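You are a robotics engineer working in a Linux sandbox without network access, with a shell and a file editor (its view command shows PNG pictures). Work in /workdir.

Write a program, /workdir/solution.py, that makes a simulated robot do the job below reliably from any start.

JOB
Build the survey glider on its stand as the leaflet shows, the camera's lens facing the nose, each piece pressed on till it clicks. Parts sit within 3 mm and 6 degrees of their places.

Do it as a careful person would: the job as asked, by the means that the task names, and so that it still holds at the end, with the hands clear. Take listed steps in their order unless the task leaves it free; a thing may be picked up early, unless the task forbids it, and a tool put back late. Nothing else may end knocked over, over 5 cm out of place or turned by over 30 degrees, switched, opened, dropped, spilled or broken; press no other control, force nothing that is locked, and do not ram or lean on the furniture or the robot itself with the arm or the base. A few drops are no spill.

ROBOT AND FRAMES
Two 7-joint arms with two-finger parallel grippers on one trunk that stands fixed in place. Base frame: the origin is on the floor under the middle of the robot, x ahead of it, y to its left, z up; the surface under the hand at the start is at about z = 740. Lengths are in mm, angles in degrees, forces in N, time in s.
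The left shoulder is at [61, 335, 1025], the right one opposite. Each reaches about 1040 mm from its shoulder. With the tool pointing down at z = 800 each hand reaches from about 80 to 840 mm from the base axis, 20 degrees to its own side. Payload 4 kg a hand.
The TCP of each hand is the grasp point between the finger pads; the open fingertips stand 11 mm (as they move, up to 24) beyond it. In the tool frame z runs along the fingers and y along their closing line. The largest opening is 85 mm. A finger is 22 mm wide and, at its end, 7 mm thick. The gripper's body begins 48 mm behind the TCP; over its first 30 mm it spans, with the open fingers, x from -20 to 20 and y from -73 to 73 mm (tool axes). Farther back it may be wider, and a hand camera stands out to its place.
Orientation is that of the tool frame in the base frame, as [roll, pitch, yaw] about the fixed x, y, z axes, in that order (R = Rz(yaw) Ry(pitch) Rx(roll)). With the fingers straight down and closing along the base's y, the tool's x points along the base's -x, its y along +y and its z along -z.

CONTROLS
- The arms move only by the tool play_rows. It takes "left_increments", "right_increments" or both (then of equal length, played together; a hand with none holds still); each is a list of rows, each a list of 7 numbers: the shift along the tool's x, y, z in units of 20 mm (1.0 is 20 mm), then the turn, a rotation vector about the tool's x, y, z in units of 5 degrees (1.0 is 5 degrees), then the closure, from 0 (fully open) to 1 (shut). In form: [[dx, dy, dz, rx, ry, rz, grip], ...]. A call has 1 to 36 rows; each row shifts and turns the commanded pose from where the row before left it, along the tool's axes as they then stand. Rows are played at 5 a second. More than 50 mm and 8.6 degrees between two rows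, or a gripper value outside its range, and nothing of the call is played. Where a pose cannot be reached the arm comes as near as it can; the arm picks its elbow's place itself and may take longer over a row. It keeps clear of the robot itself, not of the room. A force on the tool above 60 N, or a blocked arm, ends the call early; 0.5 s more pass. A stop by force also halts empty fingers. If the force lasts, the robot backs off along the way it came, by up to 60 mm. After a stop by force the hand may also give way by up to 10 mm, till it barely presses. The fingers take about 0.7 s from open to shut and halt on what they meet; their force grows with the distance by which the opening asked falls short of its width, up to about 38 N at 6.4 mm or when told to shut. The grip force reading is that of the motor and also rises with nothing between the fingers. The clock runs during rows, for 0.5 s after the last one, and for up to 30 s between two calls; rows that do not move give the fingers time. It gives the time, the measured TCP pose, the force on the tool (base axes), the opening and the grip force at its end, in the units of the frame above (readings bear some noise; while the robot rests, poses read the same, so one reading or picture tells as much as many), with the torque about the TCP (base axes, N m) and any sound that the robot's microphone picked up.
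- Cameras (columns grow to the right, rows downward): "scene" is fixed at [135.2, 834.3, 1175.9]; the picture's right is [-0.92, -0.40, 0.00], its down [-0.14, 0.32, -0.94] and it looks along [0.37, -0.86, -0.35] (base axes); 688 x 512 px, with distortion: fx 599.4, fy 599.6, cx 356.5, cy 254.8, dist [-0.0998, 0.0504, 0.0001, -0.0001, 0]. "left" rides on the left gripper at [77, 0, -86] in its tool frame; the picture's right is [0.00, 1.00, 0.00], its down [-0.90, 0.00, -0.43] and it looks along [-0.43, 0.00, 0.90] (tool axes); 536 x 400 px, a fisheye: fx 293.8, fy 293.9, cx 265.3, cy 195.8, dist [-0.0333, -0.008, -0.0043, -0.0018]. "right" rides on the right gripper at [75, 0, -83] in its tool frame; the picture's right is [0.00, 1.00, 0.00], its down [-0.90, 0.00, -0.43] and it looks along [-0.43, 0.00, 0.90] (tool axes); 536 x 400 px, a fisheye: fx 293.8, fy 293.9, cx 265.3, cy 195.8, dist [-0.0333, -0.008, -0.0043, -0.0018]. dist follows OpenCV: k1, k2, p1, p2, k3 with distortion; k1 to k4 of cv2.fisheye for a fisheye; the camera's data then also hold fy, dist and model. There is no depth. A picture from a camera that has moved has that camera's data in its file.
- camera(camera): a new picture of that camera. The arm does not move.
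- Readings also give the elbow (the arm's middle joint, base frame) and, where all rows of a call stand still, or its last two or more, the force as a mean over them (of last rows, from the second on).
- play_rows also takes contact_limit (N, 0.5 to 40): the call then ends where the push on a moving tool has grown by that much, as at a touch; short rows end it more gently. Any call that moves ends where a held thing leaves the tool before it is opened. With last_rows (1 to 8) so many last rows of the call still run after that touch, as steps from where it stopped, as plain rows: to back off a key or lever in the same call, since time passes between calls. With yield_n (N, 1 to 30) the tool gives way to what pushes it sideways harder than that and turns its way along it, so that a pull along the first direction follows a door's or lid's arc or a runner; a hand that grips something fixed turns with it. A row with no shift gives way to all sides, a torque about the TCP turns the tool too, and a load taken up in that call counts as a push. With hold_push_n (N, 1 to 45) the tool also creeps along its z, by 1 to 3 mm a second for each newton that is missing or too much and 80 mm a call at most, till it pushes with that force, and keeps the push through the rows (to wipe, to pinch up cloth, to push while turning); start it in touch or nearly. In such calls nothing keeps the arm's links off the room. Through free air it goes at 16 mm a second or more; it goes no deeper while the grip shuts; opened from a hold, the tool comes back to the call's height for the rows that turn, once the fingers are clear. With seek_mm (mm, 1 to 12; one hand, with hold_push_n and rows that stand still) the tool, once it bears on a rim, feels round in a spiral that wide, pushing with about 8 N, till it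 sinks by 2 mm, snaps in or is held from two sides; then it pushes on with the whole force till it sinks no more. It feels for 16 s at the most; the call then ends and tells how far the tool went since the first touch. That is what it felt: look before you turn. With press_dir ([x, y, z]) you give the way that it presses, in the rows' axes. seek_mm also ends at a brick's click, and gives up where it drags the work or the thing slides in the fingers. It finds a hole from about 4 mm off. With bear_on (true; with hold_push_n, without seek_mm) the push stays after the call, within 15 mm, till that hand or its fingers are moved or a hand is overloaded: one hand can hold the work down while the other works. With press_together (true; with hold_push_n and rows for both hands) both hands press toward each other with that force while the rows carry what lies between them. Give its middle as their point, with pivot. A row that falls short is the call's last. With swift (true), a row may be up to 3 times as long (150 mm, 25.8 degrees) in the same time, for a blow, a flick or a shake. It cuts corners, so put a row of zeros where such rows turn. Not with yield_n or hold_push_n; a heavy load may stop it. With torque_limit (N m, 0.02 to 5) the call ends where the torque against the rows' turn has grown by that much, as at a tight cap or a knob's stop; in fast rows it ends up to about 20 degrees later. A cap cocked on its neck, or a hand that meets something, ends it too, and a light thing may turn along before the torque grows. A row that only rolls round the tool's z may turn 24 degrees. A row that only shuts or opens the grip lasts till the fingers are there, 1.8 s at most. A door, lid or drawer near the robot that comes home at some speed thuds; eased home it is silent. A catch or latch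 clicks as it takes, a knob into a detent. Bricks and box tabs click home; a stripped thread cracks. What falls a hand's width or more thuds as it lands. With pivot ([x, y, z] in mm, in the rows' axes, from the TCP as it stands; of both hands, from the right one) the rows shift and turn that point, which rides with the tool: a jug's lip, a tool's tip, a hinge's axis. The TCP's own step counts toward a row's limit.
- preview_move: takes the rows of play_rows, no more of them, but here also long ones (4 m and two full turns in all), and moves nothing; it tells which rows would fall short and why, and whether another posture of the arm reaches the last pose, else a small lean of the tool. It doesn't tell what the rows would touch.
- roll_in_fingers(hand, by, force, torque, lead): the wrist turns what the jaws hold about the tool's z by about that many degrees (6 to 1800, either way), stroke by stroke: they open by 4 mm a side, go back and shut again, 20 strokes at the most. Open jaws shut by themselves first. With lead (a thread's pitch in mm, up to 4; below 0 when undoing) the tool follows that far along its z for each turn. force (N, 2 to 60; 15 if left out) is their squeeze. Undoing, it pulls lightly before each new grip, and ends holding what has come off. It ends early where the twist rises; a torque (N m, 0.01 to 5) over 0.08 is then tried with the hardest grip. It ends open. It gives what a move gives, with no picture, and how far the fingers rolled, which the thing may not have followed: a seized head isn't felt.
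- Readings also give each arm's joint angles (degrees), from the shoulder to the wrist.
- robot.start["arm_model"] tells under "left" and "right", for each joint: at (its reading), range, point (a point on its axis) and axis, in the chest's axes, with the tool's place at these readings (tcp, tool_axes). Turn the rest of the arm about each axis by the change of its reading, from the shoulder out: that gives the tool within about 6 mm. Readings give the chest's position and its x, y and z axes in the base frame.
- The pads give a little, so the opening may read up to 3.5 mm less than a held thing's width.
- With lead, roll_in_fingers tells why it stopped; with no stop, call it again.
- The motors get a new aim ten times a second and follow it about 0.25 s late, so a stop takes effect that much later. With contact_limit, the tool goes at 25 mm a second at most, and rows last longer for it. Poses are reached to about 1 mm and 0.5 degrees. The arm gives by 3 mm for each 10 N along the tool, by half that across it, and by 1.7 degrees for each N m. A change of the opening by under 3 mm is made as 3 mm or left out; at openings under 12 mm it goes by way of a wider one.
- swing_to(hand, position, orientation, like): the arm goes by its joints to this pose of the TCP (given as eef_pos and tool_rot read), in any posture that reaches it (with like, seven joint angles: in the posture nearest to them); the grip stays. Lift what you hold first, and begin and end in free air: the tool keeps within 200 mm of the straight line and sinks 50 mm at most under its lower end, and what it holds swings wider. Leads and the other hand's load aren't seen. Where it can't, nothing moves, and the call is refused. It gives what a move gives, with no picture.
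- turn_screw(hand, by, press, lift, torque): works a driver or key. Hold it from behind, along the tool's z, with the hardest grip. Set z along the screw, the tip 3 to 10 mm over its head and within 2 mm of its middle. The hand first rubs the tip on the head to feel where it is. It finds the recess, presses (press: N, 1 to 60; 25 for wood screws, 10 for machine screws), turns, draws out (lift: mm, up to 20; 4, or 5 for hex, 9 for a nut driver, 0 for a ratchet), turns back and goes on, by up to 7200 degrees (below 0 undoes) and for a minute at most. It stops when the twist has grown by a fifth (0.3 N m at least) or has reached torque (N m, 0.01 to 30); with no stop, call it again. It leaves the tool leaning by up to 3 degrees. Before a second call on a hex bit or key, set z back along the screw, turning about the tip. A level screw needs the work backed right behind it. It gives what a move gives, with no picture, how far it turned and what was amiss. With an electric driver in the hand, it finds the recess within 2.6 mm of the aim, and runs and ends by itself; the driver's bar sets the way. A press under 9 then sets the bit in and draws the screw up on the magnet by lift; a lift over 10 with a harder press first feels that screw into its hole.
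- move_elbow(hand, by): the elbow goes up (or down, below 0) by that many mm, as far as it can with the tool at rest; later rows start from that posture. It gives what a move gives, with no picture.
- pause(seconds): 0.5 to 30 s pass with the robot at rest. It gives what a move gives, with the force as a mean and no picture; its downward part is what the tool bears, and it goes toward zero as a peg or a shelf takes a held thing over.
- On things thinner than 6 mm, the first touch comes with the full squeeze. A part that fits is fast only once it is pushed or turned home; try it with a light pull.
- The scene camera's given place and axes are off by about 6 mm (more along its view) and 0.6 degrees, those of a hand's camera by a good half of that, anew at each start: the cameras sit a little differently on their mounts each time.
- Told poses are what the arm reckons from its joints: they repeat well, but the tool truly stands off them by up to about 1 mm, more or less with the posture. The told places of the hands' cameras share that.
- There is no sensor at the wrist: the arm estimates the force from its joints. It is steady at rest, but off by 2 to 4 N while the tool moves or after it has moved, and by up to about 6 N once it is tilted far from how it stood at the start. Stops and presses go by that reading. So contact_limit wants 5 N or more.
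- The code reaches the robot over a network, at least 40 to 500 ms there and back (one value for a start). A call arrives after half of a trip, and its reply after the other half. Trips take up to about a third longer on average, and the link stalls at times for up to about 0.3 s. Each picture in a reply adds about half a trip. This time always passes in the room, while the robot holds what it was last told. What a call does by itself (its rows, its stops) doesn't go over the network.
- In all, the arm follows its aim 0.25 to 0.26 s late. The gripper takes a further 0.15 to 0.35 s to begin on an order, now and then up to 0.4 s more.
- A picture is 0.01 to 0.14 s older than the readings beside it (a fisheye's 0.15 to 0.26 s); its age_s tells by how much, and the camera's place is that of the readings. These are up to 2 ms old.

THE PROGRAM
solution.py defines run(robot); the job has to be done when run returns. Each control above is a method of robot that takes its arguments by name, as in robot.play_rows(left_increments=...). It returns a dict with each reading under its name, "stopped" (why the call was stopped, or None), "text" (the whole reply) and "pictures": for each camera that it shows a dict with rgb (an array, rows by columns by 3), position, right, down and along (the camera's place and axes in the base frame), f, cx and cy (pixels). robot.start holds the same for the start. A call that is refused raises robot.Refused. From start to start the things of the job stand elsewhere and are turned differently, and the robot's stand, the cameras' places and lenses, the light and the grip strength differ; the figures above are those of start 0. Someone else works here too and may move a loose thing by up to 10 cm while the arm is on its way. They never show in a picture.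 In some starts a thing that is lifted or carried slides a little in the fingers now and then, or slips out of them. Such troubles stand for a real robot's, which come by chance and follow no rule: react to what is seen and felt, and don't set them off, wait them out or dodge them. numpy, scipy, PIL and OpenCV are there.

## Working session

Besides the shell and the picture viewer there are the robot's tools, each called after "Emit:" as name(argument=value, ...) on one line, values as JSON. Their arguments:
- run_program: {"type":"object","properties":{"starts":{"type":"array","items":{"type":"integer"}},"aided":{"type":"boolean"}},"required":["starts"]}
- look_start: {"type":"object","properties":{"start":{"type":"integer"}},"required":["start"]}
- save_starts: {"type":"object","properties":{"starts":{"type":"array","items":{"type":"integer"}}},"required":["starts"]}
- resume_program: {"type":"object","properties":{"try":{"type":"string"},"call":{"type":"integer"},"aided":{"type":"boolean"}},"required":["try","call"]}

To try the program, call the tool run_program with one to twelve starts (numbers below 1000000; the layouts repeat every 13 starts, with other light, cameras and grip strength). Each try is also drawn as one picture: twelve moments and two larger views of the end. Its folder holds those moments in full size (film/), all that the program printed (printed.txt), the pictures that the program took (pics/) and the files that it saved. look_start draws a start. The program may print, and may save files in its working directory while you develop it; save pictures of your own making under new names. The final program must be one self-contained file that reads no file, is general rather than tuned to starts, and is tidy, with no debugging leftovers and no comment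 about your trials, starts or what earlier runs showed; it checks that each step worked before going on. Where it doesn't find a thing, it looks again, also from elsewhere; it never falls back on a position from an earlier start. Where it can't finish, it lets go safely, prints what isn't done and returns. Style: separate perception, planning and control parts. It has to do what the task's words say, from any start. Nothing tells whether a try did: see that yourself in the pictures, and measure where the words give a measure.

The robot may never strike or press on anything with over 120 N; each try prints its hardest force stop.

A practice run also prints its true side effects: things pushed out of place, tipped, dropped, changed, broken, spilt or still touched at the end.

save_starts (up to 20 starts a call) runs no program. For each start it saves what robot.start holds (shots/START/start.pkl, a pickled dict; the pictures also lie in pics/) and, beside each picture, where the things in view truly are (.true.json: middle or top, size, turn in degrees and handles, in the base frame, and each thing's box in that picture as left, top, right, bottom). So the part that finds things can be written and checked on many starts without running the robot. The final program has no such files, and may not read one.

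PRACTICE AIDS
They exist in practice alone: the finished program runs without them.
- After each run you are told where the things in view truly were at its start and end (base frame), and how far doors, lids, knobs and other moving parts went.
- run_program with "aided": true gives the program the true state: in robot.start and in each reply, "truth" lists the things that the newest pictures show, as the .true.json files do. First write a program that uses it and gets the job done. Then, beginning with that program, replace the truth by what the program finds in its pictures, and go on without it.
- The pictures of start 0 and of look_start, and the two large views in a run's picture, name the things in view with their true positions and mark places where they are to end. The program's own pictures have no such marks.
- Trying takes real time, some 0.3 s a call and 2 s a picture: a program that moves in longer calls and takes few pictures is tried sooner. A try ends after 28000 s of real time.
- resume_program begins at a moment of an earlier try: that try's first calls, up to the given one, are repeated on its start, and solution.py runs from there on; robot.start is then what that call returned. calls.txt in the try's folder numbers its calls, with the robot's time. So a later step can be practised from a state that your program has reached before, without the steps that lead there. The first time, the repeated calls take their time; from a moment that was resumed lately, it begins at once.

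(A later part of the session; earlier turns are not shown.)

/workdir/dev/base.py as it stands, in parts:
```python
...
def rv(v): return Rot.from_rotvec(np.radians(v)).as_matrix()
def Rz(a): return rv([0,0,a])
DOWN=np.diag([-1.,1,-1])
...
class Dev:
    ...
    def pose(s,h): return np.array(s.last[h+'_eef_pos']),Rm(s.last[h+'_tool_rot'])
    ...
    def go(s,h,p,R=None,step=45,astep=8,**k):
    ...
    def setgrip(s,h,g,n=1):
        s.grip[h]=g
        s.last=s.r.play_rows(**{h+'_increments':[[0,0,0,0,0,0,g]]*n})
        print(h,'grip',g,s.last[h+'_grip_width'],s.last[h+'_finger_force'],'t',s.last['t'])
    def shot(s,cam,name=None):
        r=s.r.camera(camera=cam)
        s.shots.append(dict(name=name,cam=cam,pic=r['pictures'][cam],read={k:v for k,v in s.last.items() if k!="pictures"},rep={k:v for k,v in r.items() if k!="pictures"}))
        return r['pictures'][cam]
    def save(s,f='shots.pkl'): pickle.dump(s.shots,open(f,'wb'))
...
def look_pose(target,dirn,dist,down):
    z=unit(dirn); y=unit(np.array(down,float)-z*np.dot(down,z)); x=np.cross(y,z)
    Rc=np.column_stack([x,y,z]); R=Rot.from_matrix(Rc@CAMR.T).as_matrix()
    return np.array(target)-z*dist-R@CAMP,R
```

View /workdir/v/a.png

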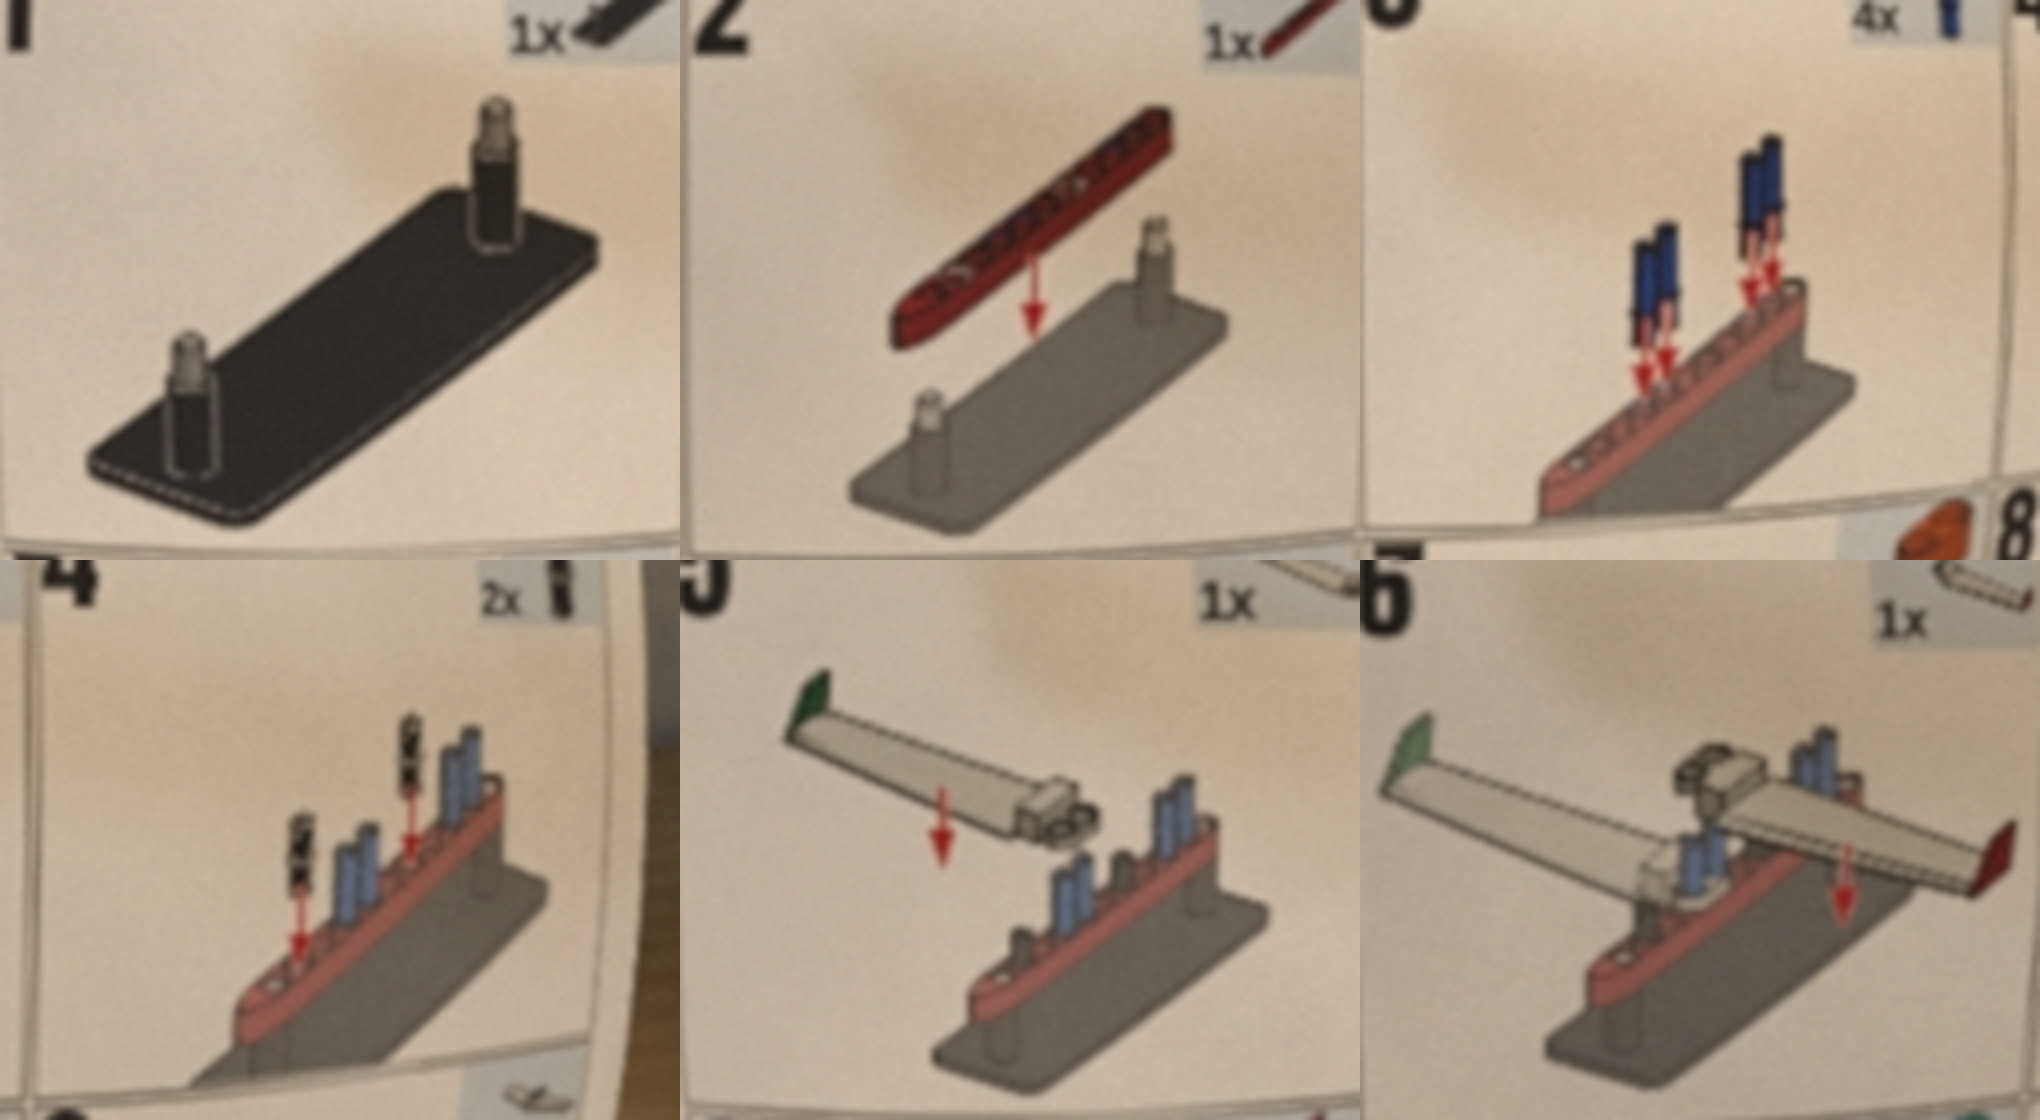

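View /workdir/v/b.png

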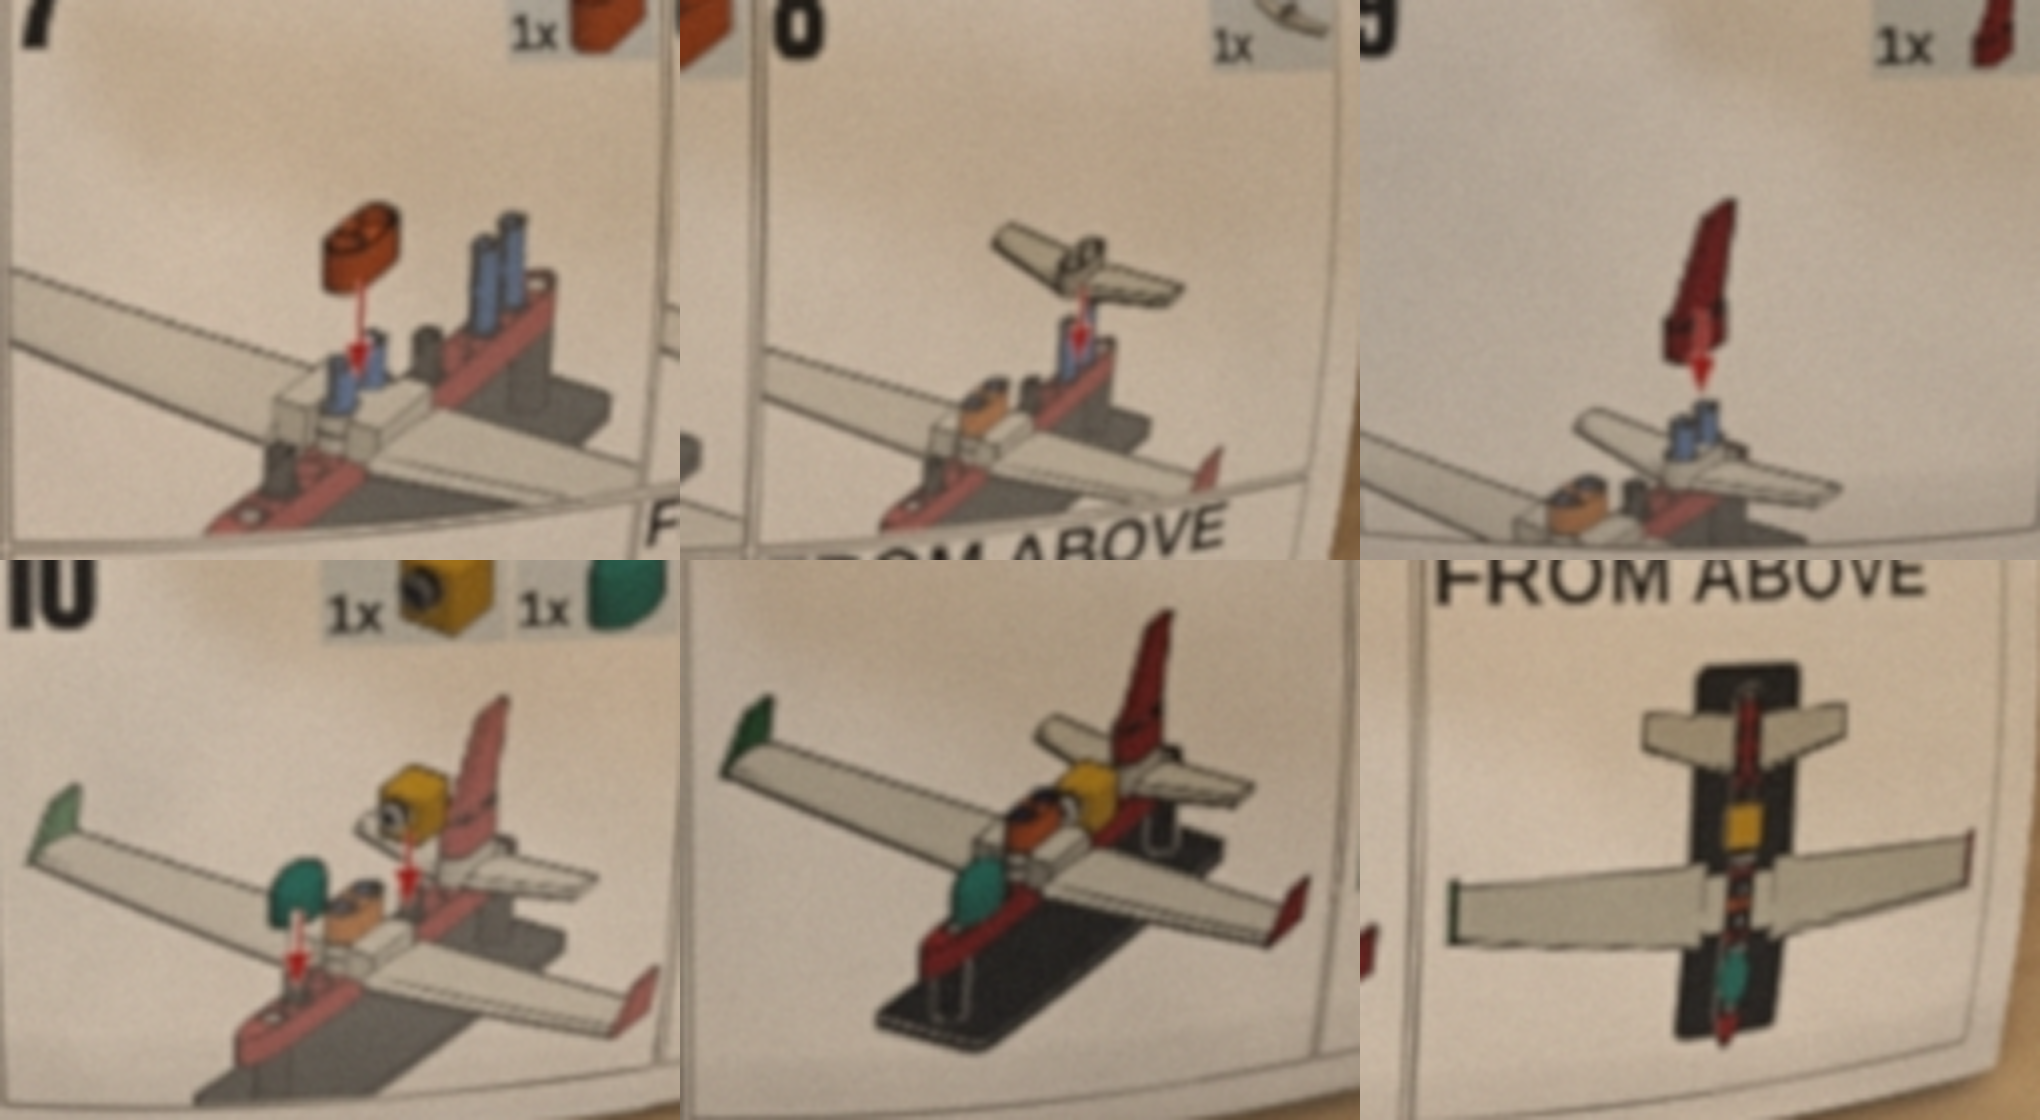

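```bash
cd /workdir; cat dev/base.py > solution.py; cat >> solution.py <<'E'
def run(robot):
    d=Dev(robot)
    d.go('left',[300,480,1100],DOWN)
    def view(name,t,dist=165,tilt=0,az=0,h='right'):
        t=np.array(t,float)
        dirn=Rz(az)@rv([0,-tilt,0])@np.array([0,0,-1.])
        p,R=look_pose(t,dirn,dist,Rz(az)@np.array([1,0,.01]))
        if p[2]<790: print('low',p); return
        d.go(h,p,R); d.shot(h,name)
    def both(name,t,dist=170):
        view(name+'_top',t,dist); view(name+'_tilt',t,dist,40)
    both('pinA',[451,-174,756]); both('pinB',[404,-333,756]); both('rack',[355,-200,756],200)
    both('short',[514,-150,756]); both('tailplane',[488,-276,759])
    view('redhub',[598,-90,762],170); view('redhub2',[598,-90,762],170,40); view('redhub3',[598,-90,762],170,40,-70); view('redtip',[598,-230,762],170)
    view('red',[598,-160,762],220)
    view('stand',[508,40,783],240); view('post',[408,40,790],170,45);  view('post2',[408,40,810],170)
    view('beamN',[420,132,768],200); view('beamT',[550,132,768],200); view('beamS',[490,132,768],200,45,80)
    d.go('right',[450,132,950]); 
    both('pod',[468,214,764]); view('pod3',[468,214,764],170,45,60)
    both('canopy',[549,250,760]); view('canopy3',[549,250,760],170,45,90)
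    both('fin',[487,317,756]); view('fin3',[487,317,756],170,45,90)
    both('clamp',[427,317,759])
    view('green',[570,335,762],180); view('green2',[570,335,762],170,45,90)
    d.save()
E
```

```text
(no output)
```

Emit:
run_program(starts=[0])

```text
start 0: the program ran to its end; ended at 88 s after 70 calls; force stops 0; side effects: none; picture: runs/004_start0/film.png
truly, at the start (base frame, mm): glider stand middle [508.0, 40.0, 783.0], turned -90.0 degrees; fuselage beam middle [490.0, 132.0, 759.0], turned -90.0 degrees; long jumbo pin middle [388.0, -65.0, 756.0], turned 111.0 degrees; long jumbo pin middle [404.0, -333.0, 756.0], turned 160.0 degrees; long jumbo pin middle [451.0, -174.0, 756.0], turned -54.0 degrees; long jumbo pin middle [354.0, -324.0, 755.0], turned 128.0 degrees; short jumbo pin middle [514.0, -150.0, 756.0], turned 44.0 degrees; short jumbo pin middle [422.0, -133.0, 756.0], turned -54.0 degrees; green-tipped wing middle [641.0, 349.0, 762.0], turned -167.0 degrees; red-tipped wing middle [598.0, -160.0, 762.0], turned -92.0 degrees; wing clamp middle [427.0, 317.0, 759.0], turned -159.0 degrees; tailplane middle [488.0, -276.0, 759.0], turned 54.0 degrees; tail fin middle [487.0, 317.0, 756.0], turned 61.0 degrees; canopy middle [549.0, 250.0, 760.0], turned -163.0 degrees; camera pod middle [468.0, 214.0, 764.0], turned 140.0 degrees; glider board middle [500.0, 40.0, 750.0], turned -90.0 degrees
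truly, at the end (base frame, mm): glider stand middle [508.0, 40.0, 783.0], turned -90.0 degrees; fuselage beam middle [490.0, 132.0, 759.0], turned -90.0 degrees; long jumbo pin middle [388.0, -65.0, 756.0], turned 111.0 degrees; long jumbo pin middle [404.0, -333.0, 756.0], turned 160.0 degrees; long jumbo pin middle [451.0, -174.0, 756.0], turned -54.0 degrees; long jumbo pin middle [354.0, -324.0, 755.0], turned 128.0 degrees; short jumbo pin middle [505.0, -73.0, 757.0], turned -101.0 degrees; short jumbo pin middle [422.0, -133.0, 756.0], turned -54.0 degrees; green-tipped wing middle [641.0, 349.0, 762.0], turned -167.0 degrees; red-tipped wing middle [598.0, -160.0, 762.0], turned -92.0 degrees; wing clamp middle [427.0, 317.0, 759.0], turned -159.0 degrees; tailplane middle [488.0, -276.0, 759.0], turned 54.0 degrees; tail fin middle [487.0, 317.0, 756.0], turned 61.0 degrees; canopy middle [549.0, 250.0, 760.0], turned -163.0 degrees; camera pod middle [468.0, 214.0, 764.0], turned 140.0 degrees; glider board middle [500.0, 40.0, 750.0], turned -90.0 degrees
.2] [ 0.2 -1.3  0.2] F [-0.9, 2.2, -0.5] w 85.1 t 29.7
right go [583.5 -90.  828.9] err [-0.8  0.6  0.4] [-0.1 -0.  -0. ] F [1.1, 0.7, -0.6] w 85.1 t 32.2
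right go [593.1 -76.4 828.9] err [0.5 0.  0.2] [-0.   0.2  0.1] F [0.9, 1.5, 1.1] w 85.1 t 34.8
right go [ 629.9 -230.   822.5] err [-0.4  0.   0.1] [0.4 0.2 0. ] F [0.2, 1.0, 1.1] w 85.1 t 37.6
right go [ 629.9 -160.   872.5] err [-1.5  0.  -0.9] [-0.1 -0.3 -0.1] F [-1.1, 0.9, 1.2] w 85.1 t 40.8
right go [539.9  40.  913.5] err [  8.1 -20.1  -4.8] [-0.1 -0.3 -0.1] F [0.3, 1.4, -0.8] w 85.1 t 42.8
right go [387.8  40.  855.4] err [ 0.8 -0.5  0.8] [ 0.5  0.1 -0.1] F [-0.3, -0.1, -0.1] w 85.1 t 45.6
right go [439.9  40.  870.5] err [-0.2 -0.   0.2] [-0.5 -0.1  0.4] F [0.3, 1.0, 0.5] w 85.1 t 47.6
right go [451.9 132.  858.5] err [ 0.7  0.2 -0.6] [-0.3  0.2 -0.1] F [-0.9, 1.8, 0.2] w 85.1 t 49.0
right go [581.9 132.  858.5] err [-94.8  -0.2  -0.1] [ 0.1  0.2 -0.2] F [0.0, 0.8, -1.3] w 85.1 t 50.5
right go [482.8  91.2 854.6] err [0.2 0.6 0.4] [-0.1 -0.1  0.2] F [-0.2, -0.7, 0.0] w 85.1 t 53.9
right go [450 132 950] err [-0.6 -0.3  0. ] [-0.1 -0.1 -0.1] F [-1.7, -0.1, -0.7] w 85.1 t 55.3
right go [499.9 214.  824.5] err [-13.8 -23.5  34.1] [  9.  -10.4  20.9] F [-0.5, 2.3, -1.1] w 85.1 t 57.9
right go [453.5 214.  830.9] err [-0.7  1.   0.5] [-0.1 -0.  -0. ] F [0.4, -0.1, 0.3] w 85.1 t 60.2
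right go [457.9 196.5 829.4] err [ 0.3 -0.3 -0.4] [-0.1  0.2 -0.1] F [-1.4, -0.4, -0.1] w 85.1 t 62.6
right go [580.9 250.  820.5] err [-59.6 -27.5   3.5] [ 11.4 -19.8  27.4] F [-0.8, 0.4, -0.4] w 85.1 t 65.0
right go [534.5 250.  826.9] err [-0.1  0.2  0.6] [ 0.2  0.2 -0.2] F [-0.1, 1.4, 0.6] w 85.1 t 67.1
right go [549.  229.8 825.4] err [-3.5  4.3 -0.1] [ -0.9   0.8 -18.4] F [0.1, 0.7, -0.4] w 85.1 t 70.7
right go [518.9 317.  816.5] err [ 18.1 -59.2   5.9] [ 19.7 -26.9  47.5] F [-0.7, 0.7, 0.7] w 85.1 t 72.8
right go [472.5 317.  822.9] err [ 0.9 -0.9  0. ] [-0.1  0.1  0.2] F [1.8, 1.2, 0.2] w 85.1 t 75.2
right go [487.  296.8 821.4] err [-2.8  4.4  1. ] [ -0.6   0.6 -13.9] F [0.2, 0.8, -0.5] w 85.1 t 78.4
right go [458.9 317.  819.5] err [ 16.4 -12.2   1.3] [ 20.4 -25.5  48.3] F [0.1, 0.8, 0.0] w 85.1 t 80.9
right go [412.5 317.  825.9] err [-0.  -0.4  0.1] [-0.1 -0.2  0.1] F [0.0, 0.0, 0.6] w 85.1 t 83.5
right go [601.9 335.  832.5] err [-163.9  -17.    -6.7] [  0.2 -34.4   0.4] F [-0.3, 0.2, 0.8] w 85.1 t 84.8
right go [570.  314.8 827.4] err [-40.7   0.7  -0.3] [ -2.4   2.6 -28.3] F [-0.8, 0.1, 0.0] w 85.1 t 87.9
```

```bash
cd /workdir; python3 - <<'E'
import sys; sys.path.insert(0,'dev')
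from cam import *
import pickle
S=pickle.load(open('runs/004_start0/shots.pkl','rb'))
for s in S:
    if s['name'] in('stand','beamT','green'):
        print(s['name'],[l for l in s['read']['text'].split('\n') if not l.startswith(('left_','chest'))], [k for k in s['read'] if not k.startswith(('left','right'))])
def sheet(sub,f,sc=1.0,n=4):
    ims=[]
    for s in sub:
        im=np.ascontiguousarray(s['pic']['rgb'][30:330,88:448,::-1]); im=cv2.resize(im,None,fx=sc,fy=sc,interpolation=cv2.INTER_CUBIC)
        cv2.putText(im,s['name'],(5,15),0,.6,(0,255,255),1); ims.append(im)
    while len(ims)%n: ims.append(ims[0]*0)
    cv2.imwrite(f,np.vstack([np.hstack(ims[i:i+n]) for i in range(0,len(ims),n)]))
sheet(S[:12],'v/a.png',1.4); sheet(S[12:24],'v/b.png',1.4); sheet(S[24:],'v/c.png',1.4)
E
```

```text
stand ['t: 42.8', 'right_eef_pos: [548.0, 19.9, 908.7]', 'right_tool_rot: [-179.9, -25.2, 179.9]', 'right_contact_force: [0.3, 1.4, -0.8]', 'right_moment: [-0.1, 0.18, -0.08]', 'right_grip_width: 85.1', 'right_finger_force: 0.1', 'right_joint angles: [28.3, 71.7, -10.5, 13.1, -4.0, 116.7, 145.3]', 'right_elbow: [413.9, -145.0, 1157.9]', 'right hand out of reach, approached as far as the arm can: row 5 (row 5: joint 6 at its end (1 is at the shoulder); short by 23.0 mm and 0.0 degrees)', "right joints allow a turn about the tool's z of: [320.0, -30.0]"] ['stopped', 'text', 't', 'chest position', 'chest axes']
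beamT ['t: 50.5', 'right_eef_pos: [487.1, 131.8, 858.4]', 'right_tool_rot: [179.9, -25.7, 179.8]', 'right_contact_force: [0.0, 0.8, -1.3]', 'right_moment: [0.02, 0.15, -0.14]', 'right_grip_width: 85.1', 'right_finger_force: 0.1', 'right_joint angles: [38.8, 80.1, -20.6, 3.5, 2.3, 115.5, 134.6]', 'right_elbow: [386.0, -75.0, 1099.0]', 'right hand out of reach, approached as far as the arm can: row 1 (row 1: joint 4, 6 at its end (1 is at the shoulder); short by 8.0 mm and 0.0 degrees)', "right joints allow a turn about the tool's z of: [310.0, -40.0]"] ['stopped', 'text', 't', 'chest position', 'chest axes']
green ['t: 84.8', 'right_eef_pos: [438.0, 318.0, 825.8]', 'right_tool_rot: [179.9, 8.9, -179.6]', 'right_contact_force: [-0.3, 0.2, 0.8]', 'right_moment: [0.08, -0.09, -0.01]', 'right_grip_width: 85.1', 'right_finger_force: 0.0', 'right_joint angles: [61.8, 81.7, -63.7, 4.3, 71.2, 92.6, 115.4]', 'right_elbow: [264.2, 32.0, 1091.1]', 'right hand out of reach, approached as far as the arm can: row 1 (row 1: joint 4 at its end (1 is at the shoulder); short by 6.0 mm and 1.0 degrees)', "right joints allow a turn about the tool's z of: [290.0, -60.0]"] ['stopped', 'text', 't', 'chest position', 'chest axes']
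```

View /workdir/v/a.png

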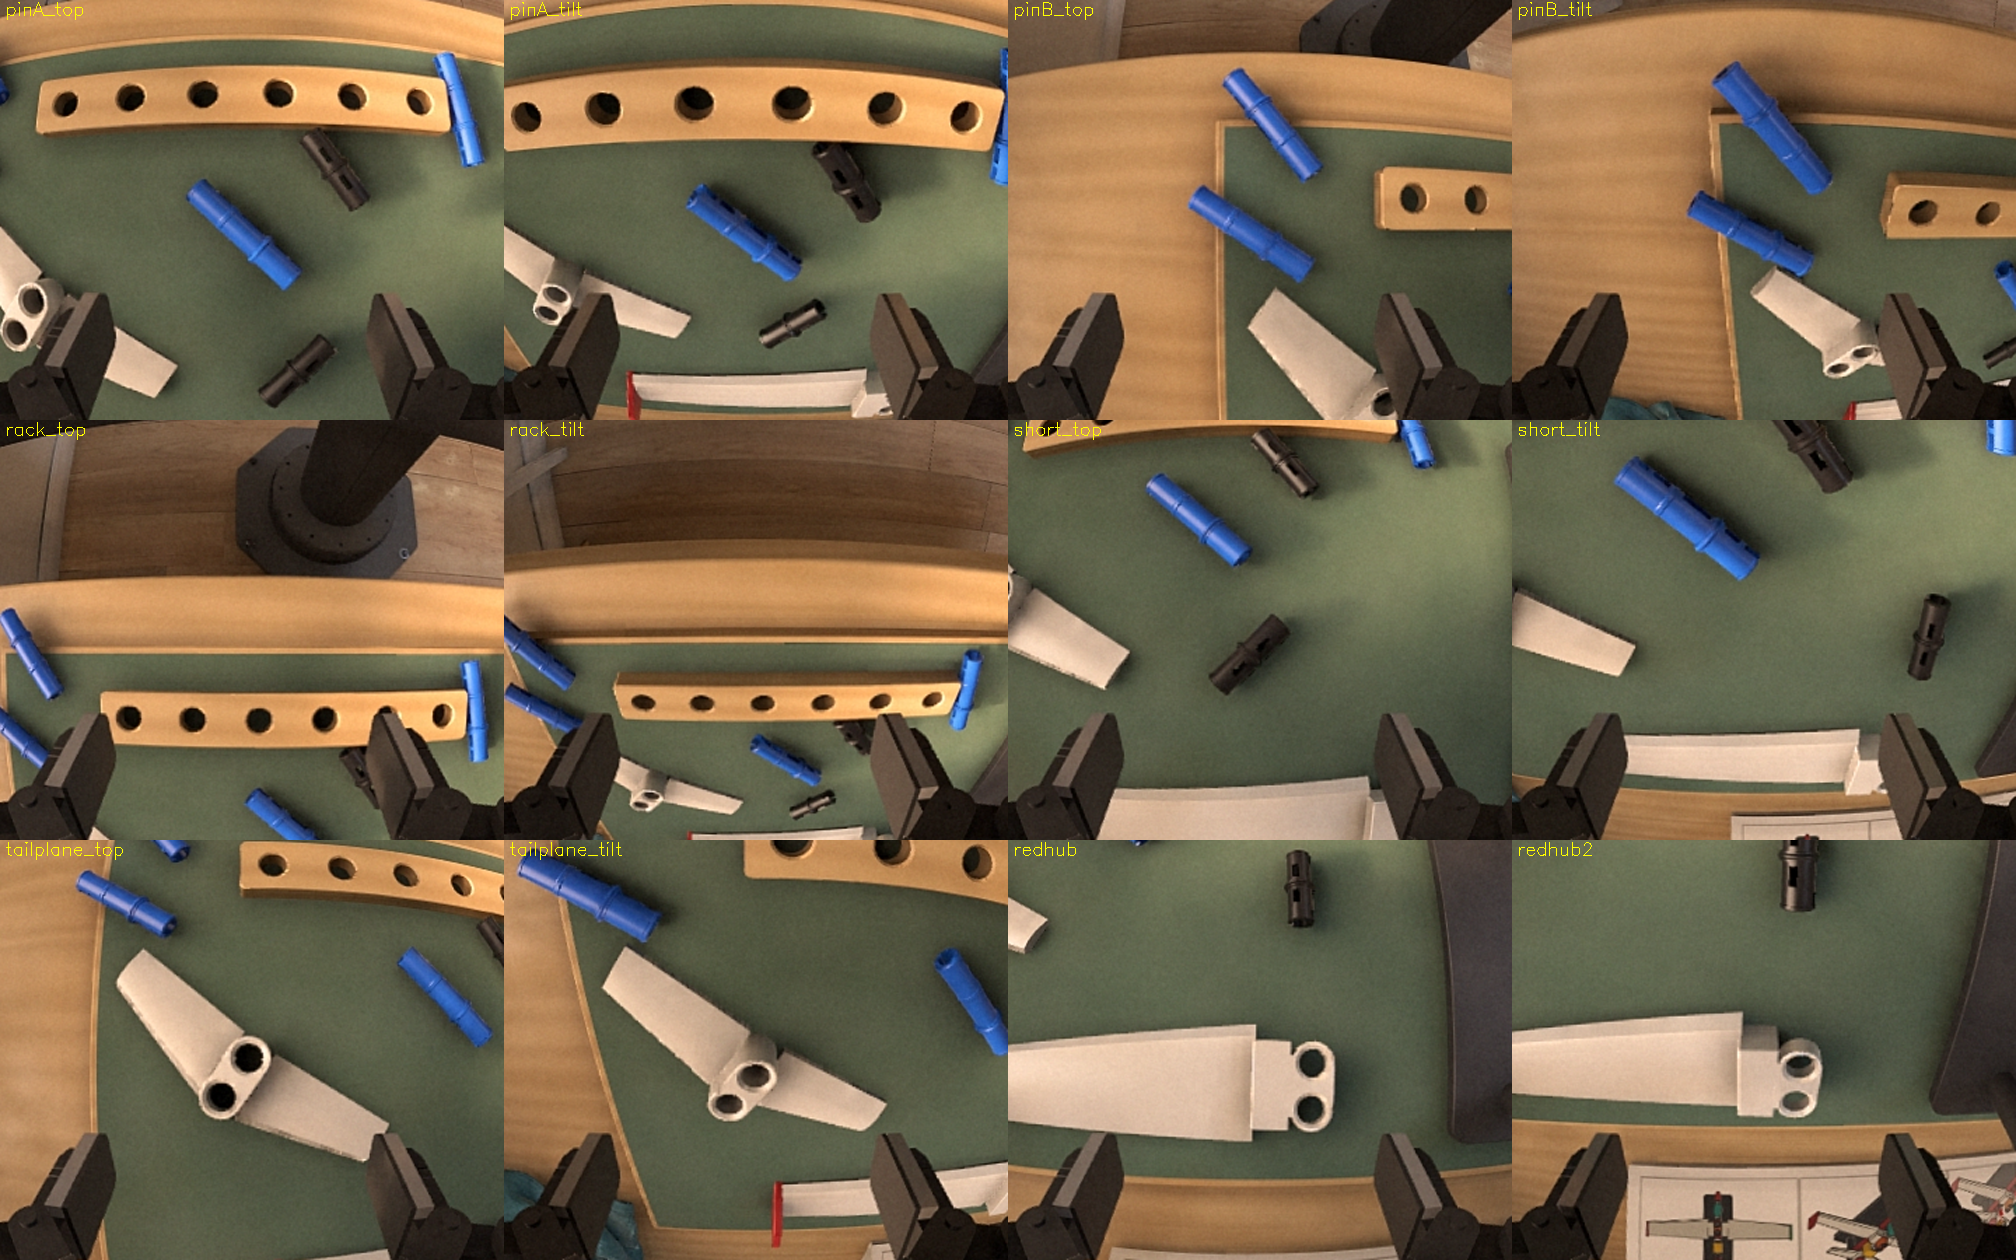

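View /workdir/v/b.png

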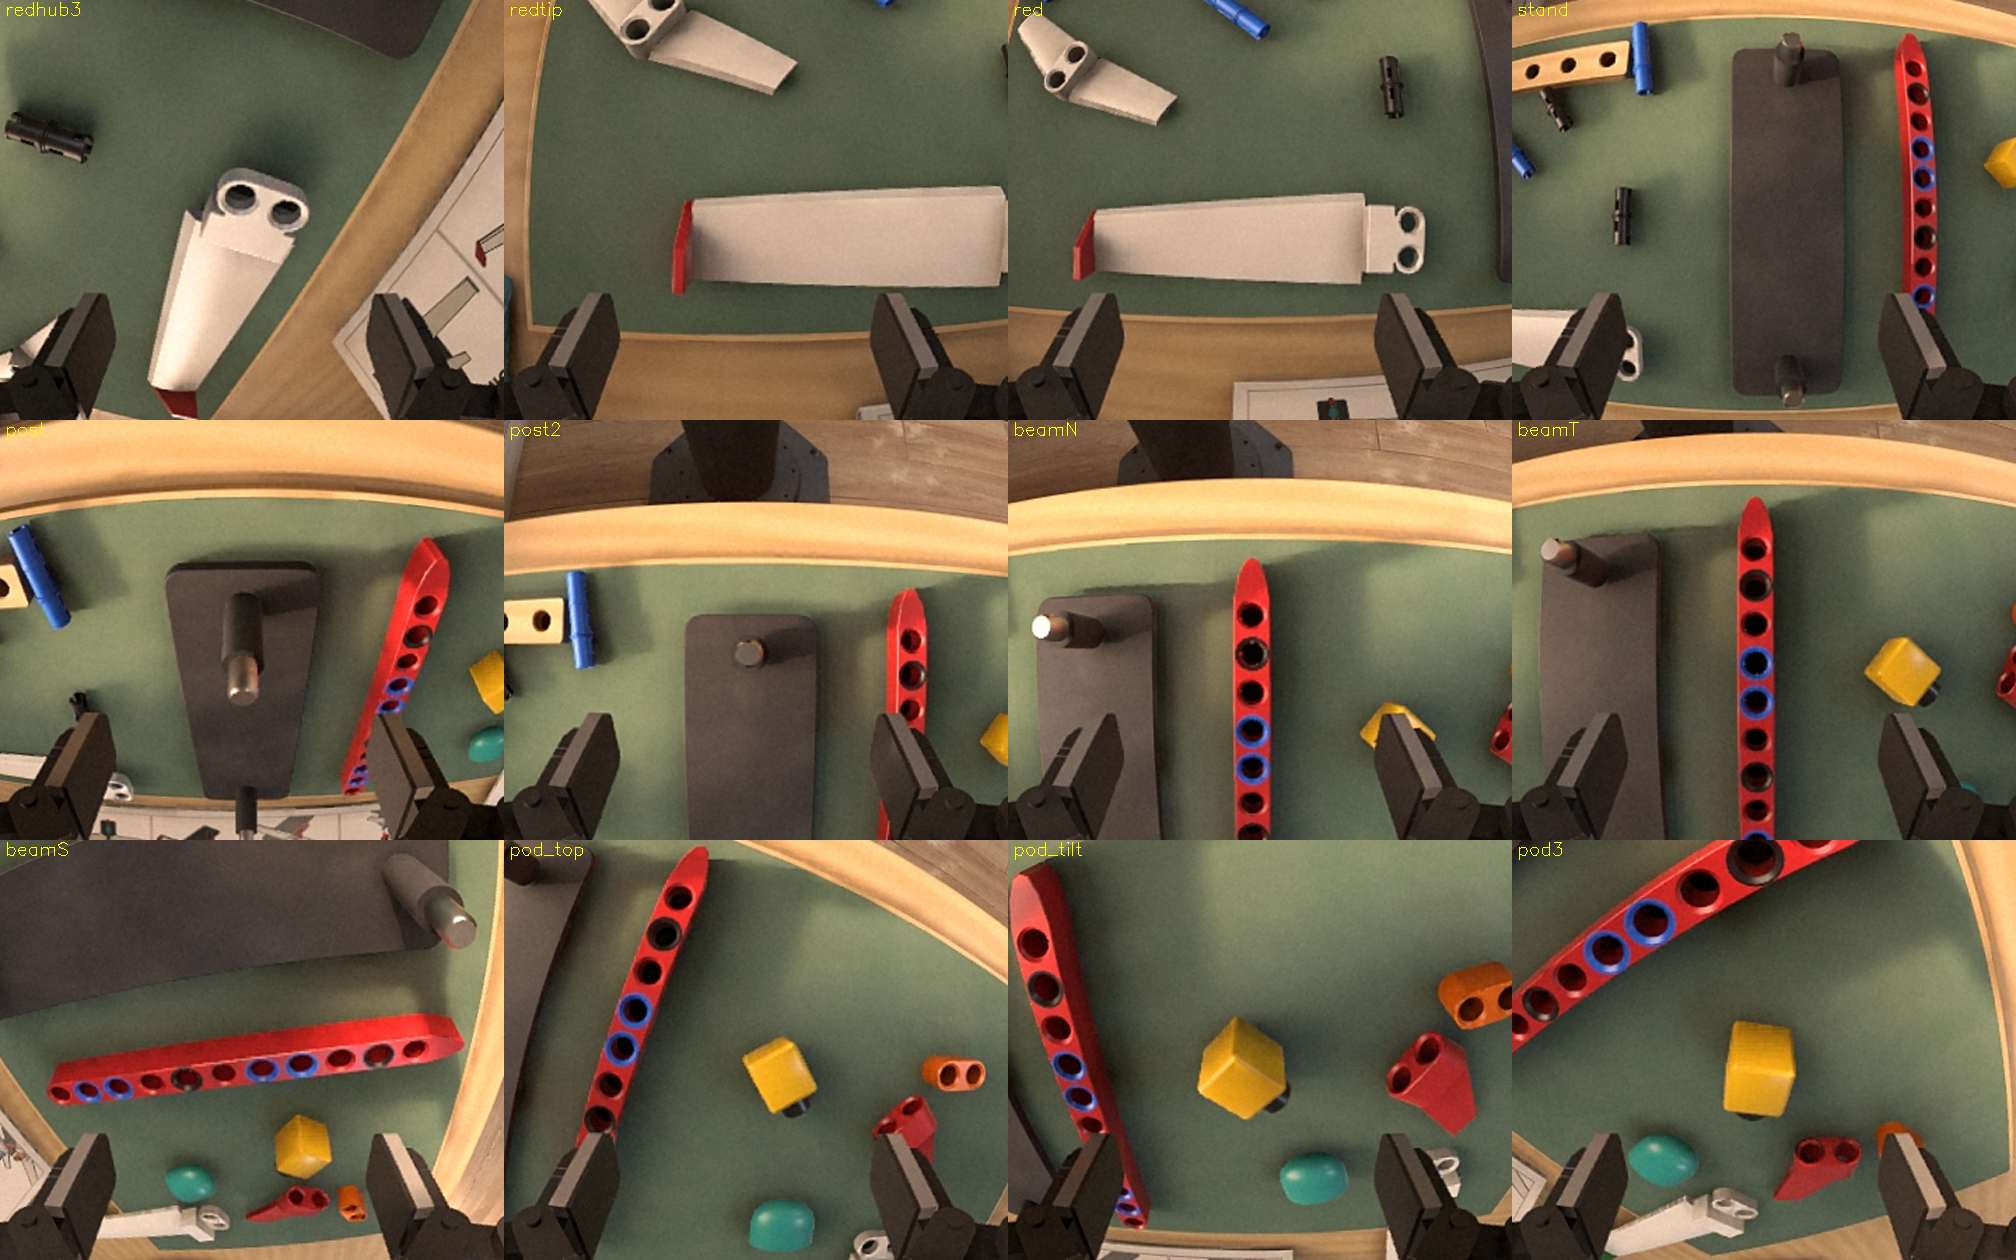

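View /workdir/v/c.png

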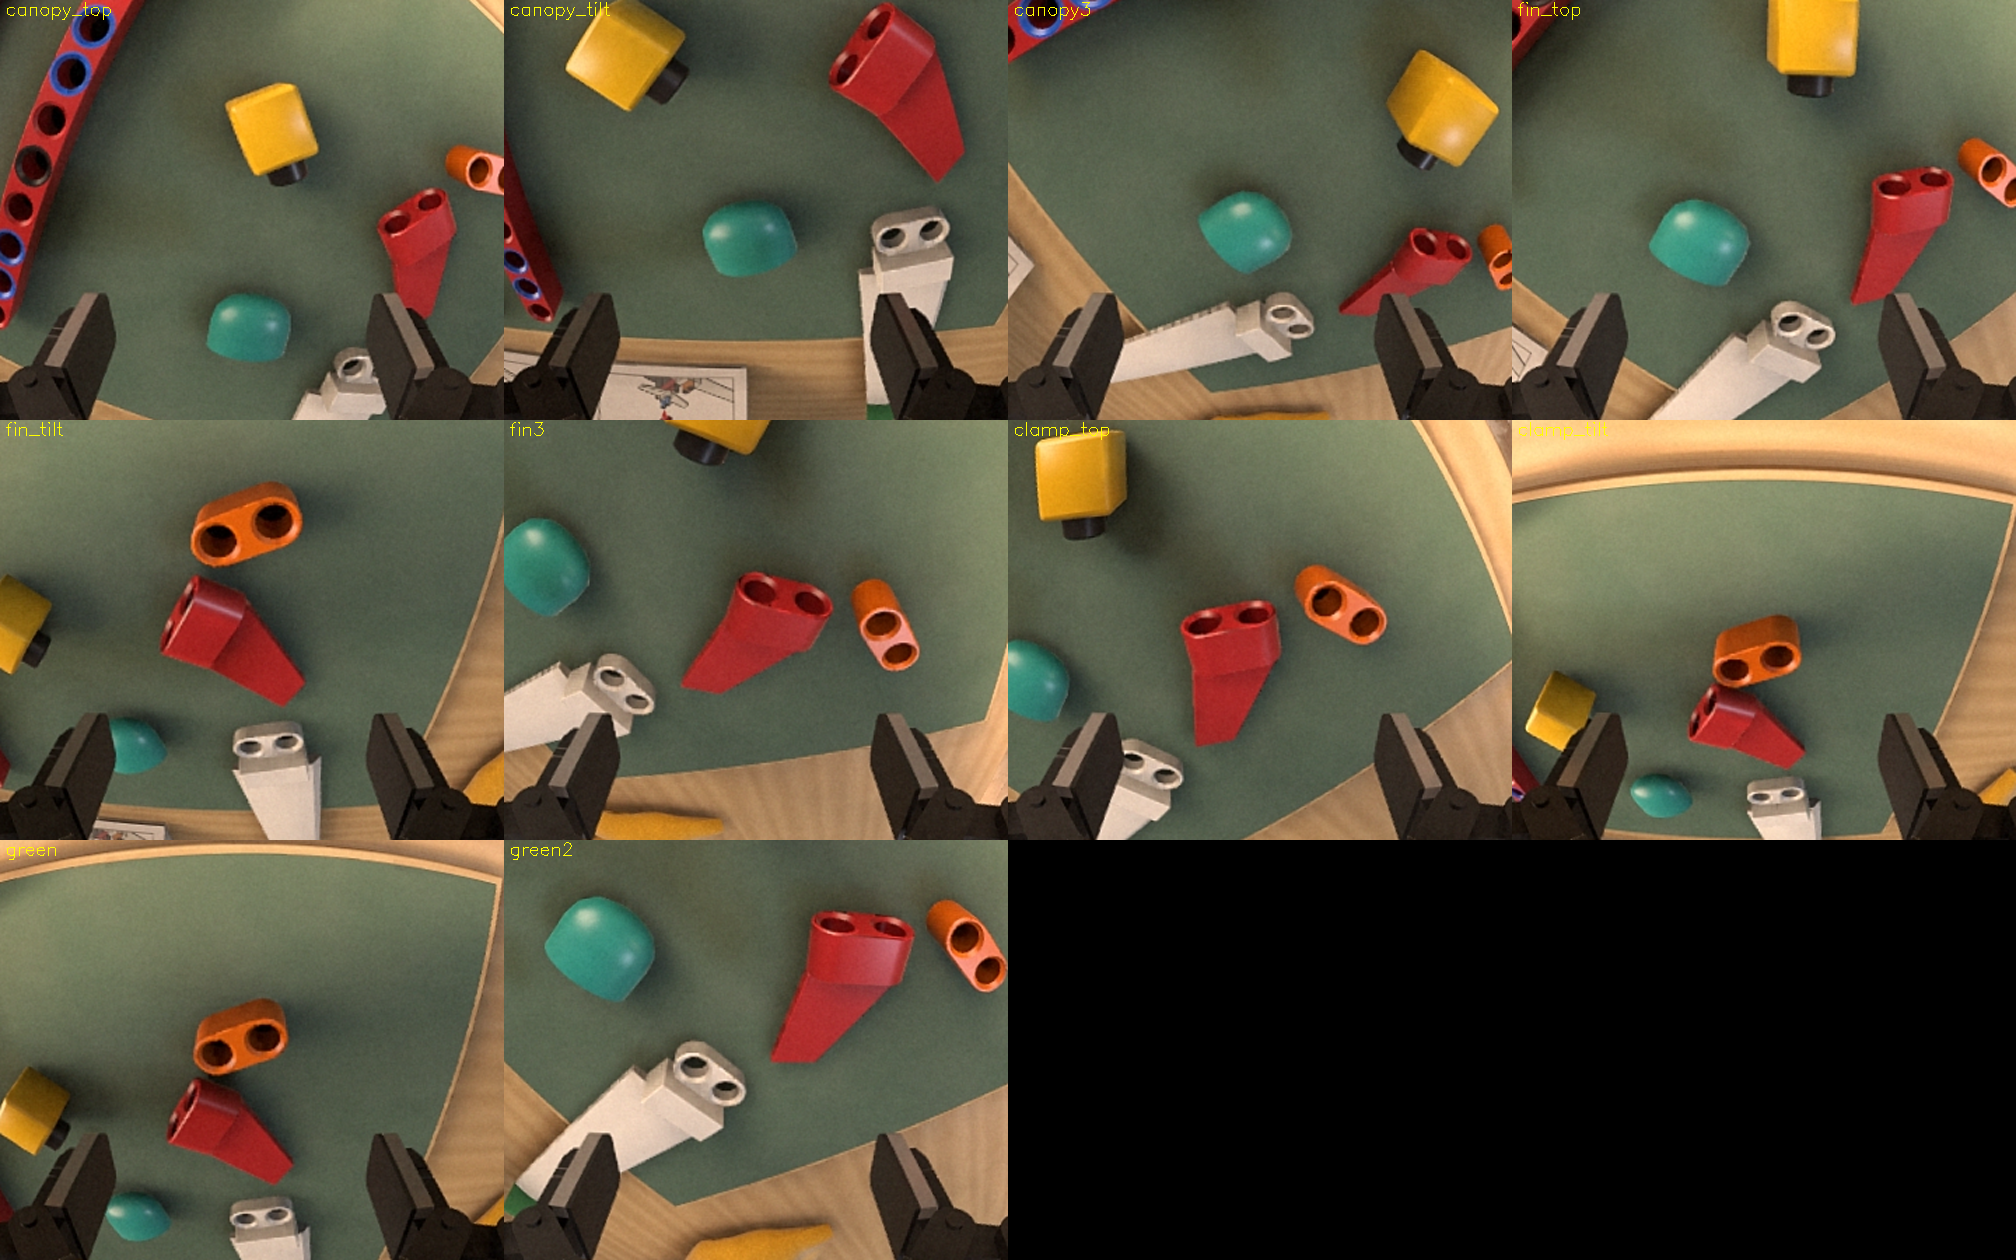

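```bash
cd /workdir; cat >> dev/base.py <<'E'
def extra(r): return [l for l in r['text'].split('\n') if not l.startswith(('left_','right_','chest','t:')) and 'joints allow' not in l]
def show(d,h,tag):
    r=d.last; print(tag,'p',r[h+'_eef_pos'],'r',r[h+'_tool_rot'],'F',r[h+'_contact_force'],'M',r[h+'_moment'],'w',r[h+'_grip_width'],r[h+'_finger_force'],'t',r['t'],r['stopped'],extra(r))
def rel(d,h,v,n=1,tag='rel',still=0,**k):
    R=d.pose(h)[1]; s=R.T@np.array(v,float)/20/n
    d.last=d.r.play_rows(**{h+'_increments':[[*map(float,s),0,0,0,d.grip[h]]]*n+[[0,0,0,0,0,0,d.grip[h]]]*still},**k); show(d,h,tag)
def fine(d,h,p,R):
    d.go(h,p,R); d.go(h,p,R)
E
cat dev/base.py > solution.py; cat >> solution.py <<'E'
def run(robot):
    d=Dev(robot); h='left'
    p,R=look_pose([508,40,816],[0,np.cos(.5),-np.sin(.5)],260,[0,0,-1]); 
    d.go('right',p+[0,-40,60],R); d.shot('right','obs0')
    d.go(h,[400,240,900],DOWN); d.shot(h,'open')
    for g in (.25,.5,.75,1): d.setgrip(h,g,2); d.shot(h,f'g{g}')
    d.go(h,[400,240,785],DOWN)
    for v in (.3,.3,.3,-.3,-.3,1,-1): rel(d,h,[v,0,0])
    rel(d,h,[0,0,-20],10,'touch',contact_limit=6)
    rel(d,h,[0,0,0],3,'still')
    rel(d,h,[0,0,-2],1,'-2',2)
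    rel(d,h,[0,0,-2],1,'-2',2)
    rel(d,h,[0,0,0],8,'hold',hold_push_n=20)
    rel(d,h,[0,0,0],3,'still')
    rel(d,h,[0,0,10],1,'up')
    d.go(h,[400,240,850],DOWN); d.setgrip(h,.45)
    d.go(h,[500,132,850],DOWN); d.shot(h,'pre')
    fine(d,h,[500,132,777],DOWN); d.shot(h,'at'); d.setgrip(h,1); show(d,h,'gripped'); d.shot(h,'gripped')
    d.go(h,[500,132,860],DOWN); fine(d,h,[508,40,852],DOWN); d.shot(h,'hover'); d.shot('right','hover')
    rel(d,h,[0,0,-40],20,'touch',contact_limit=8); d.shot('right','touch')
    rel(d,h,[0,0,0],10,'hold',hold_push_n=15)
    rel(d,h,[0,0,0],10,'hold',hold_push_n=25)
    rel(d,h,[0,0,0],10,'hold',hold_push_n=40)
    d.shot('right','pressed')
    d.setgrip(h,.5); rel(d,h,[0,0,80],2,'up'); d.shot(h,'end'); d.shot('right','end')
    d.save()
E
cat > dev/sheet.py <<'E'
import sys,pickle,cv2,numpy as np
def sheet(S,f,n=4,sc=1.0,crop=None):
    ims=[]
    for s in S:
        im=s['pic']['rgb'][:,:,::-1]
        if crop: im=im[crop[1]:crop[3],crop[0]:crop[2]]
        elif im.shape[1]!=536: im=cv2.resize(im,(536,400))
        im=cv2.resize(np.ascontiguousarray(im),None,fx=sc,fy=sc,interpolation=cv2.INTER_CUBIC)
        cv2.putText(im,f"{s['cam']} {s['name']}",(5,15),0,.5,(0,255,255),1); ims.append(im)
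    while len(ims)%n: ims.append(ims[0]*0)
    cv2.imwrite(f,np.vstack([np.hstack(ims[i:i+n]) for i in range(0,len(ims),n)]))
if __name__=='__main__':
    S=pickle.load(open(sys.argv[1]+'/shots.pkl','rb'))
    if len(sys.argv)>2: S=eval(sys.argv[2])
    sheet(S,'v/a.png',*[eval(a) for a in sys.argv[3:]])
E
```

```text
(no output)
```

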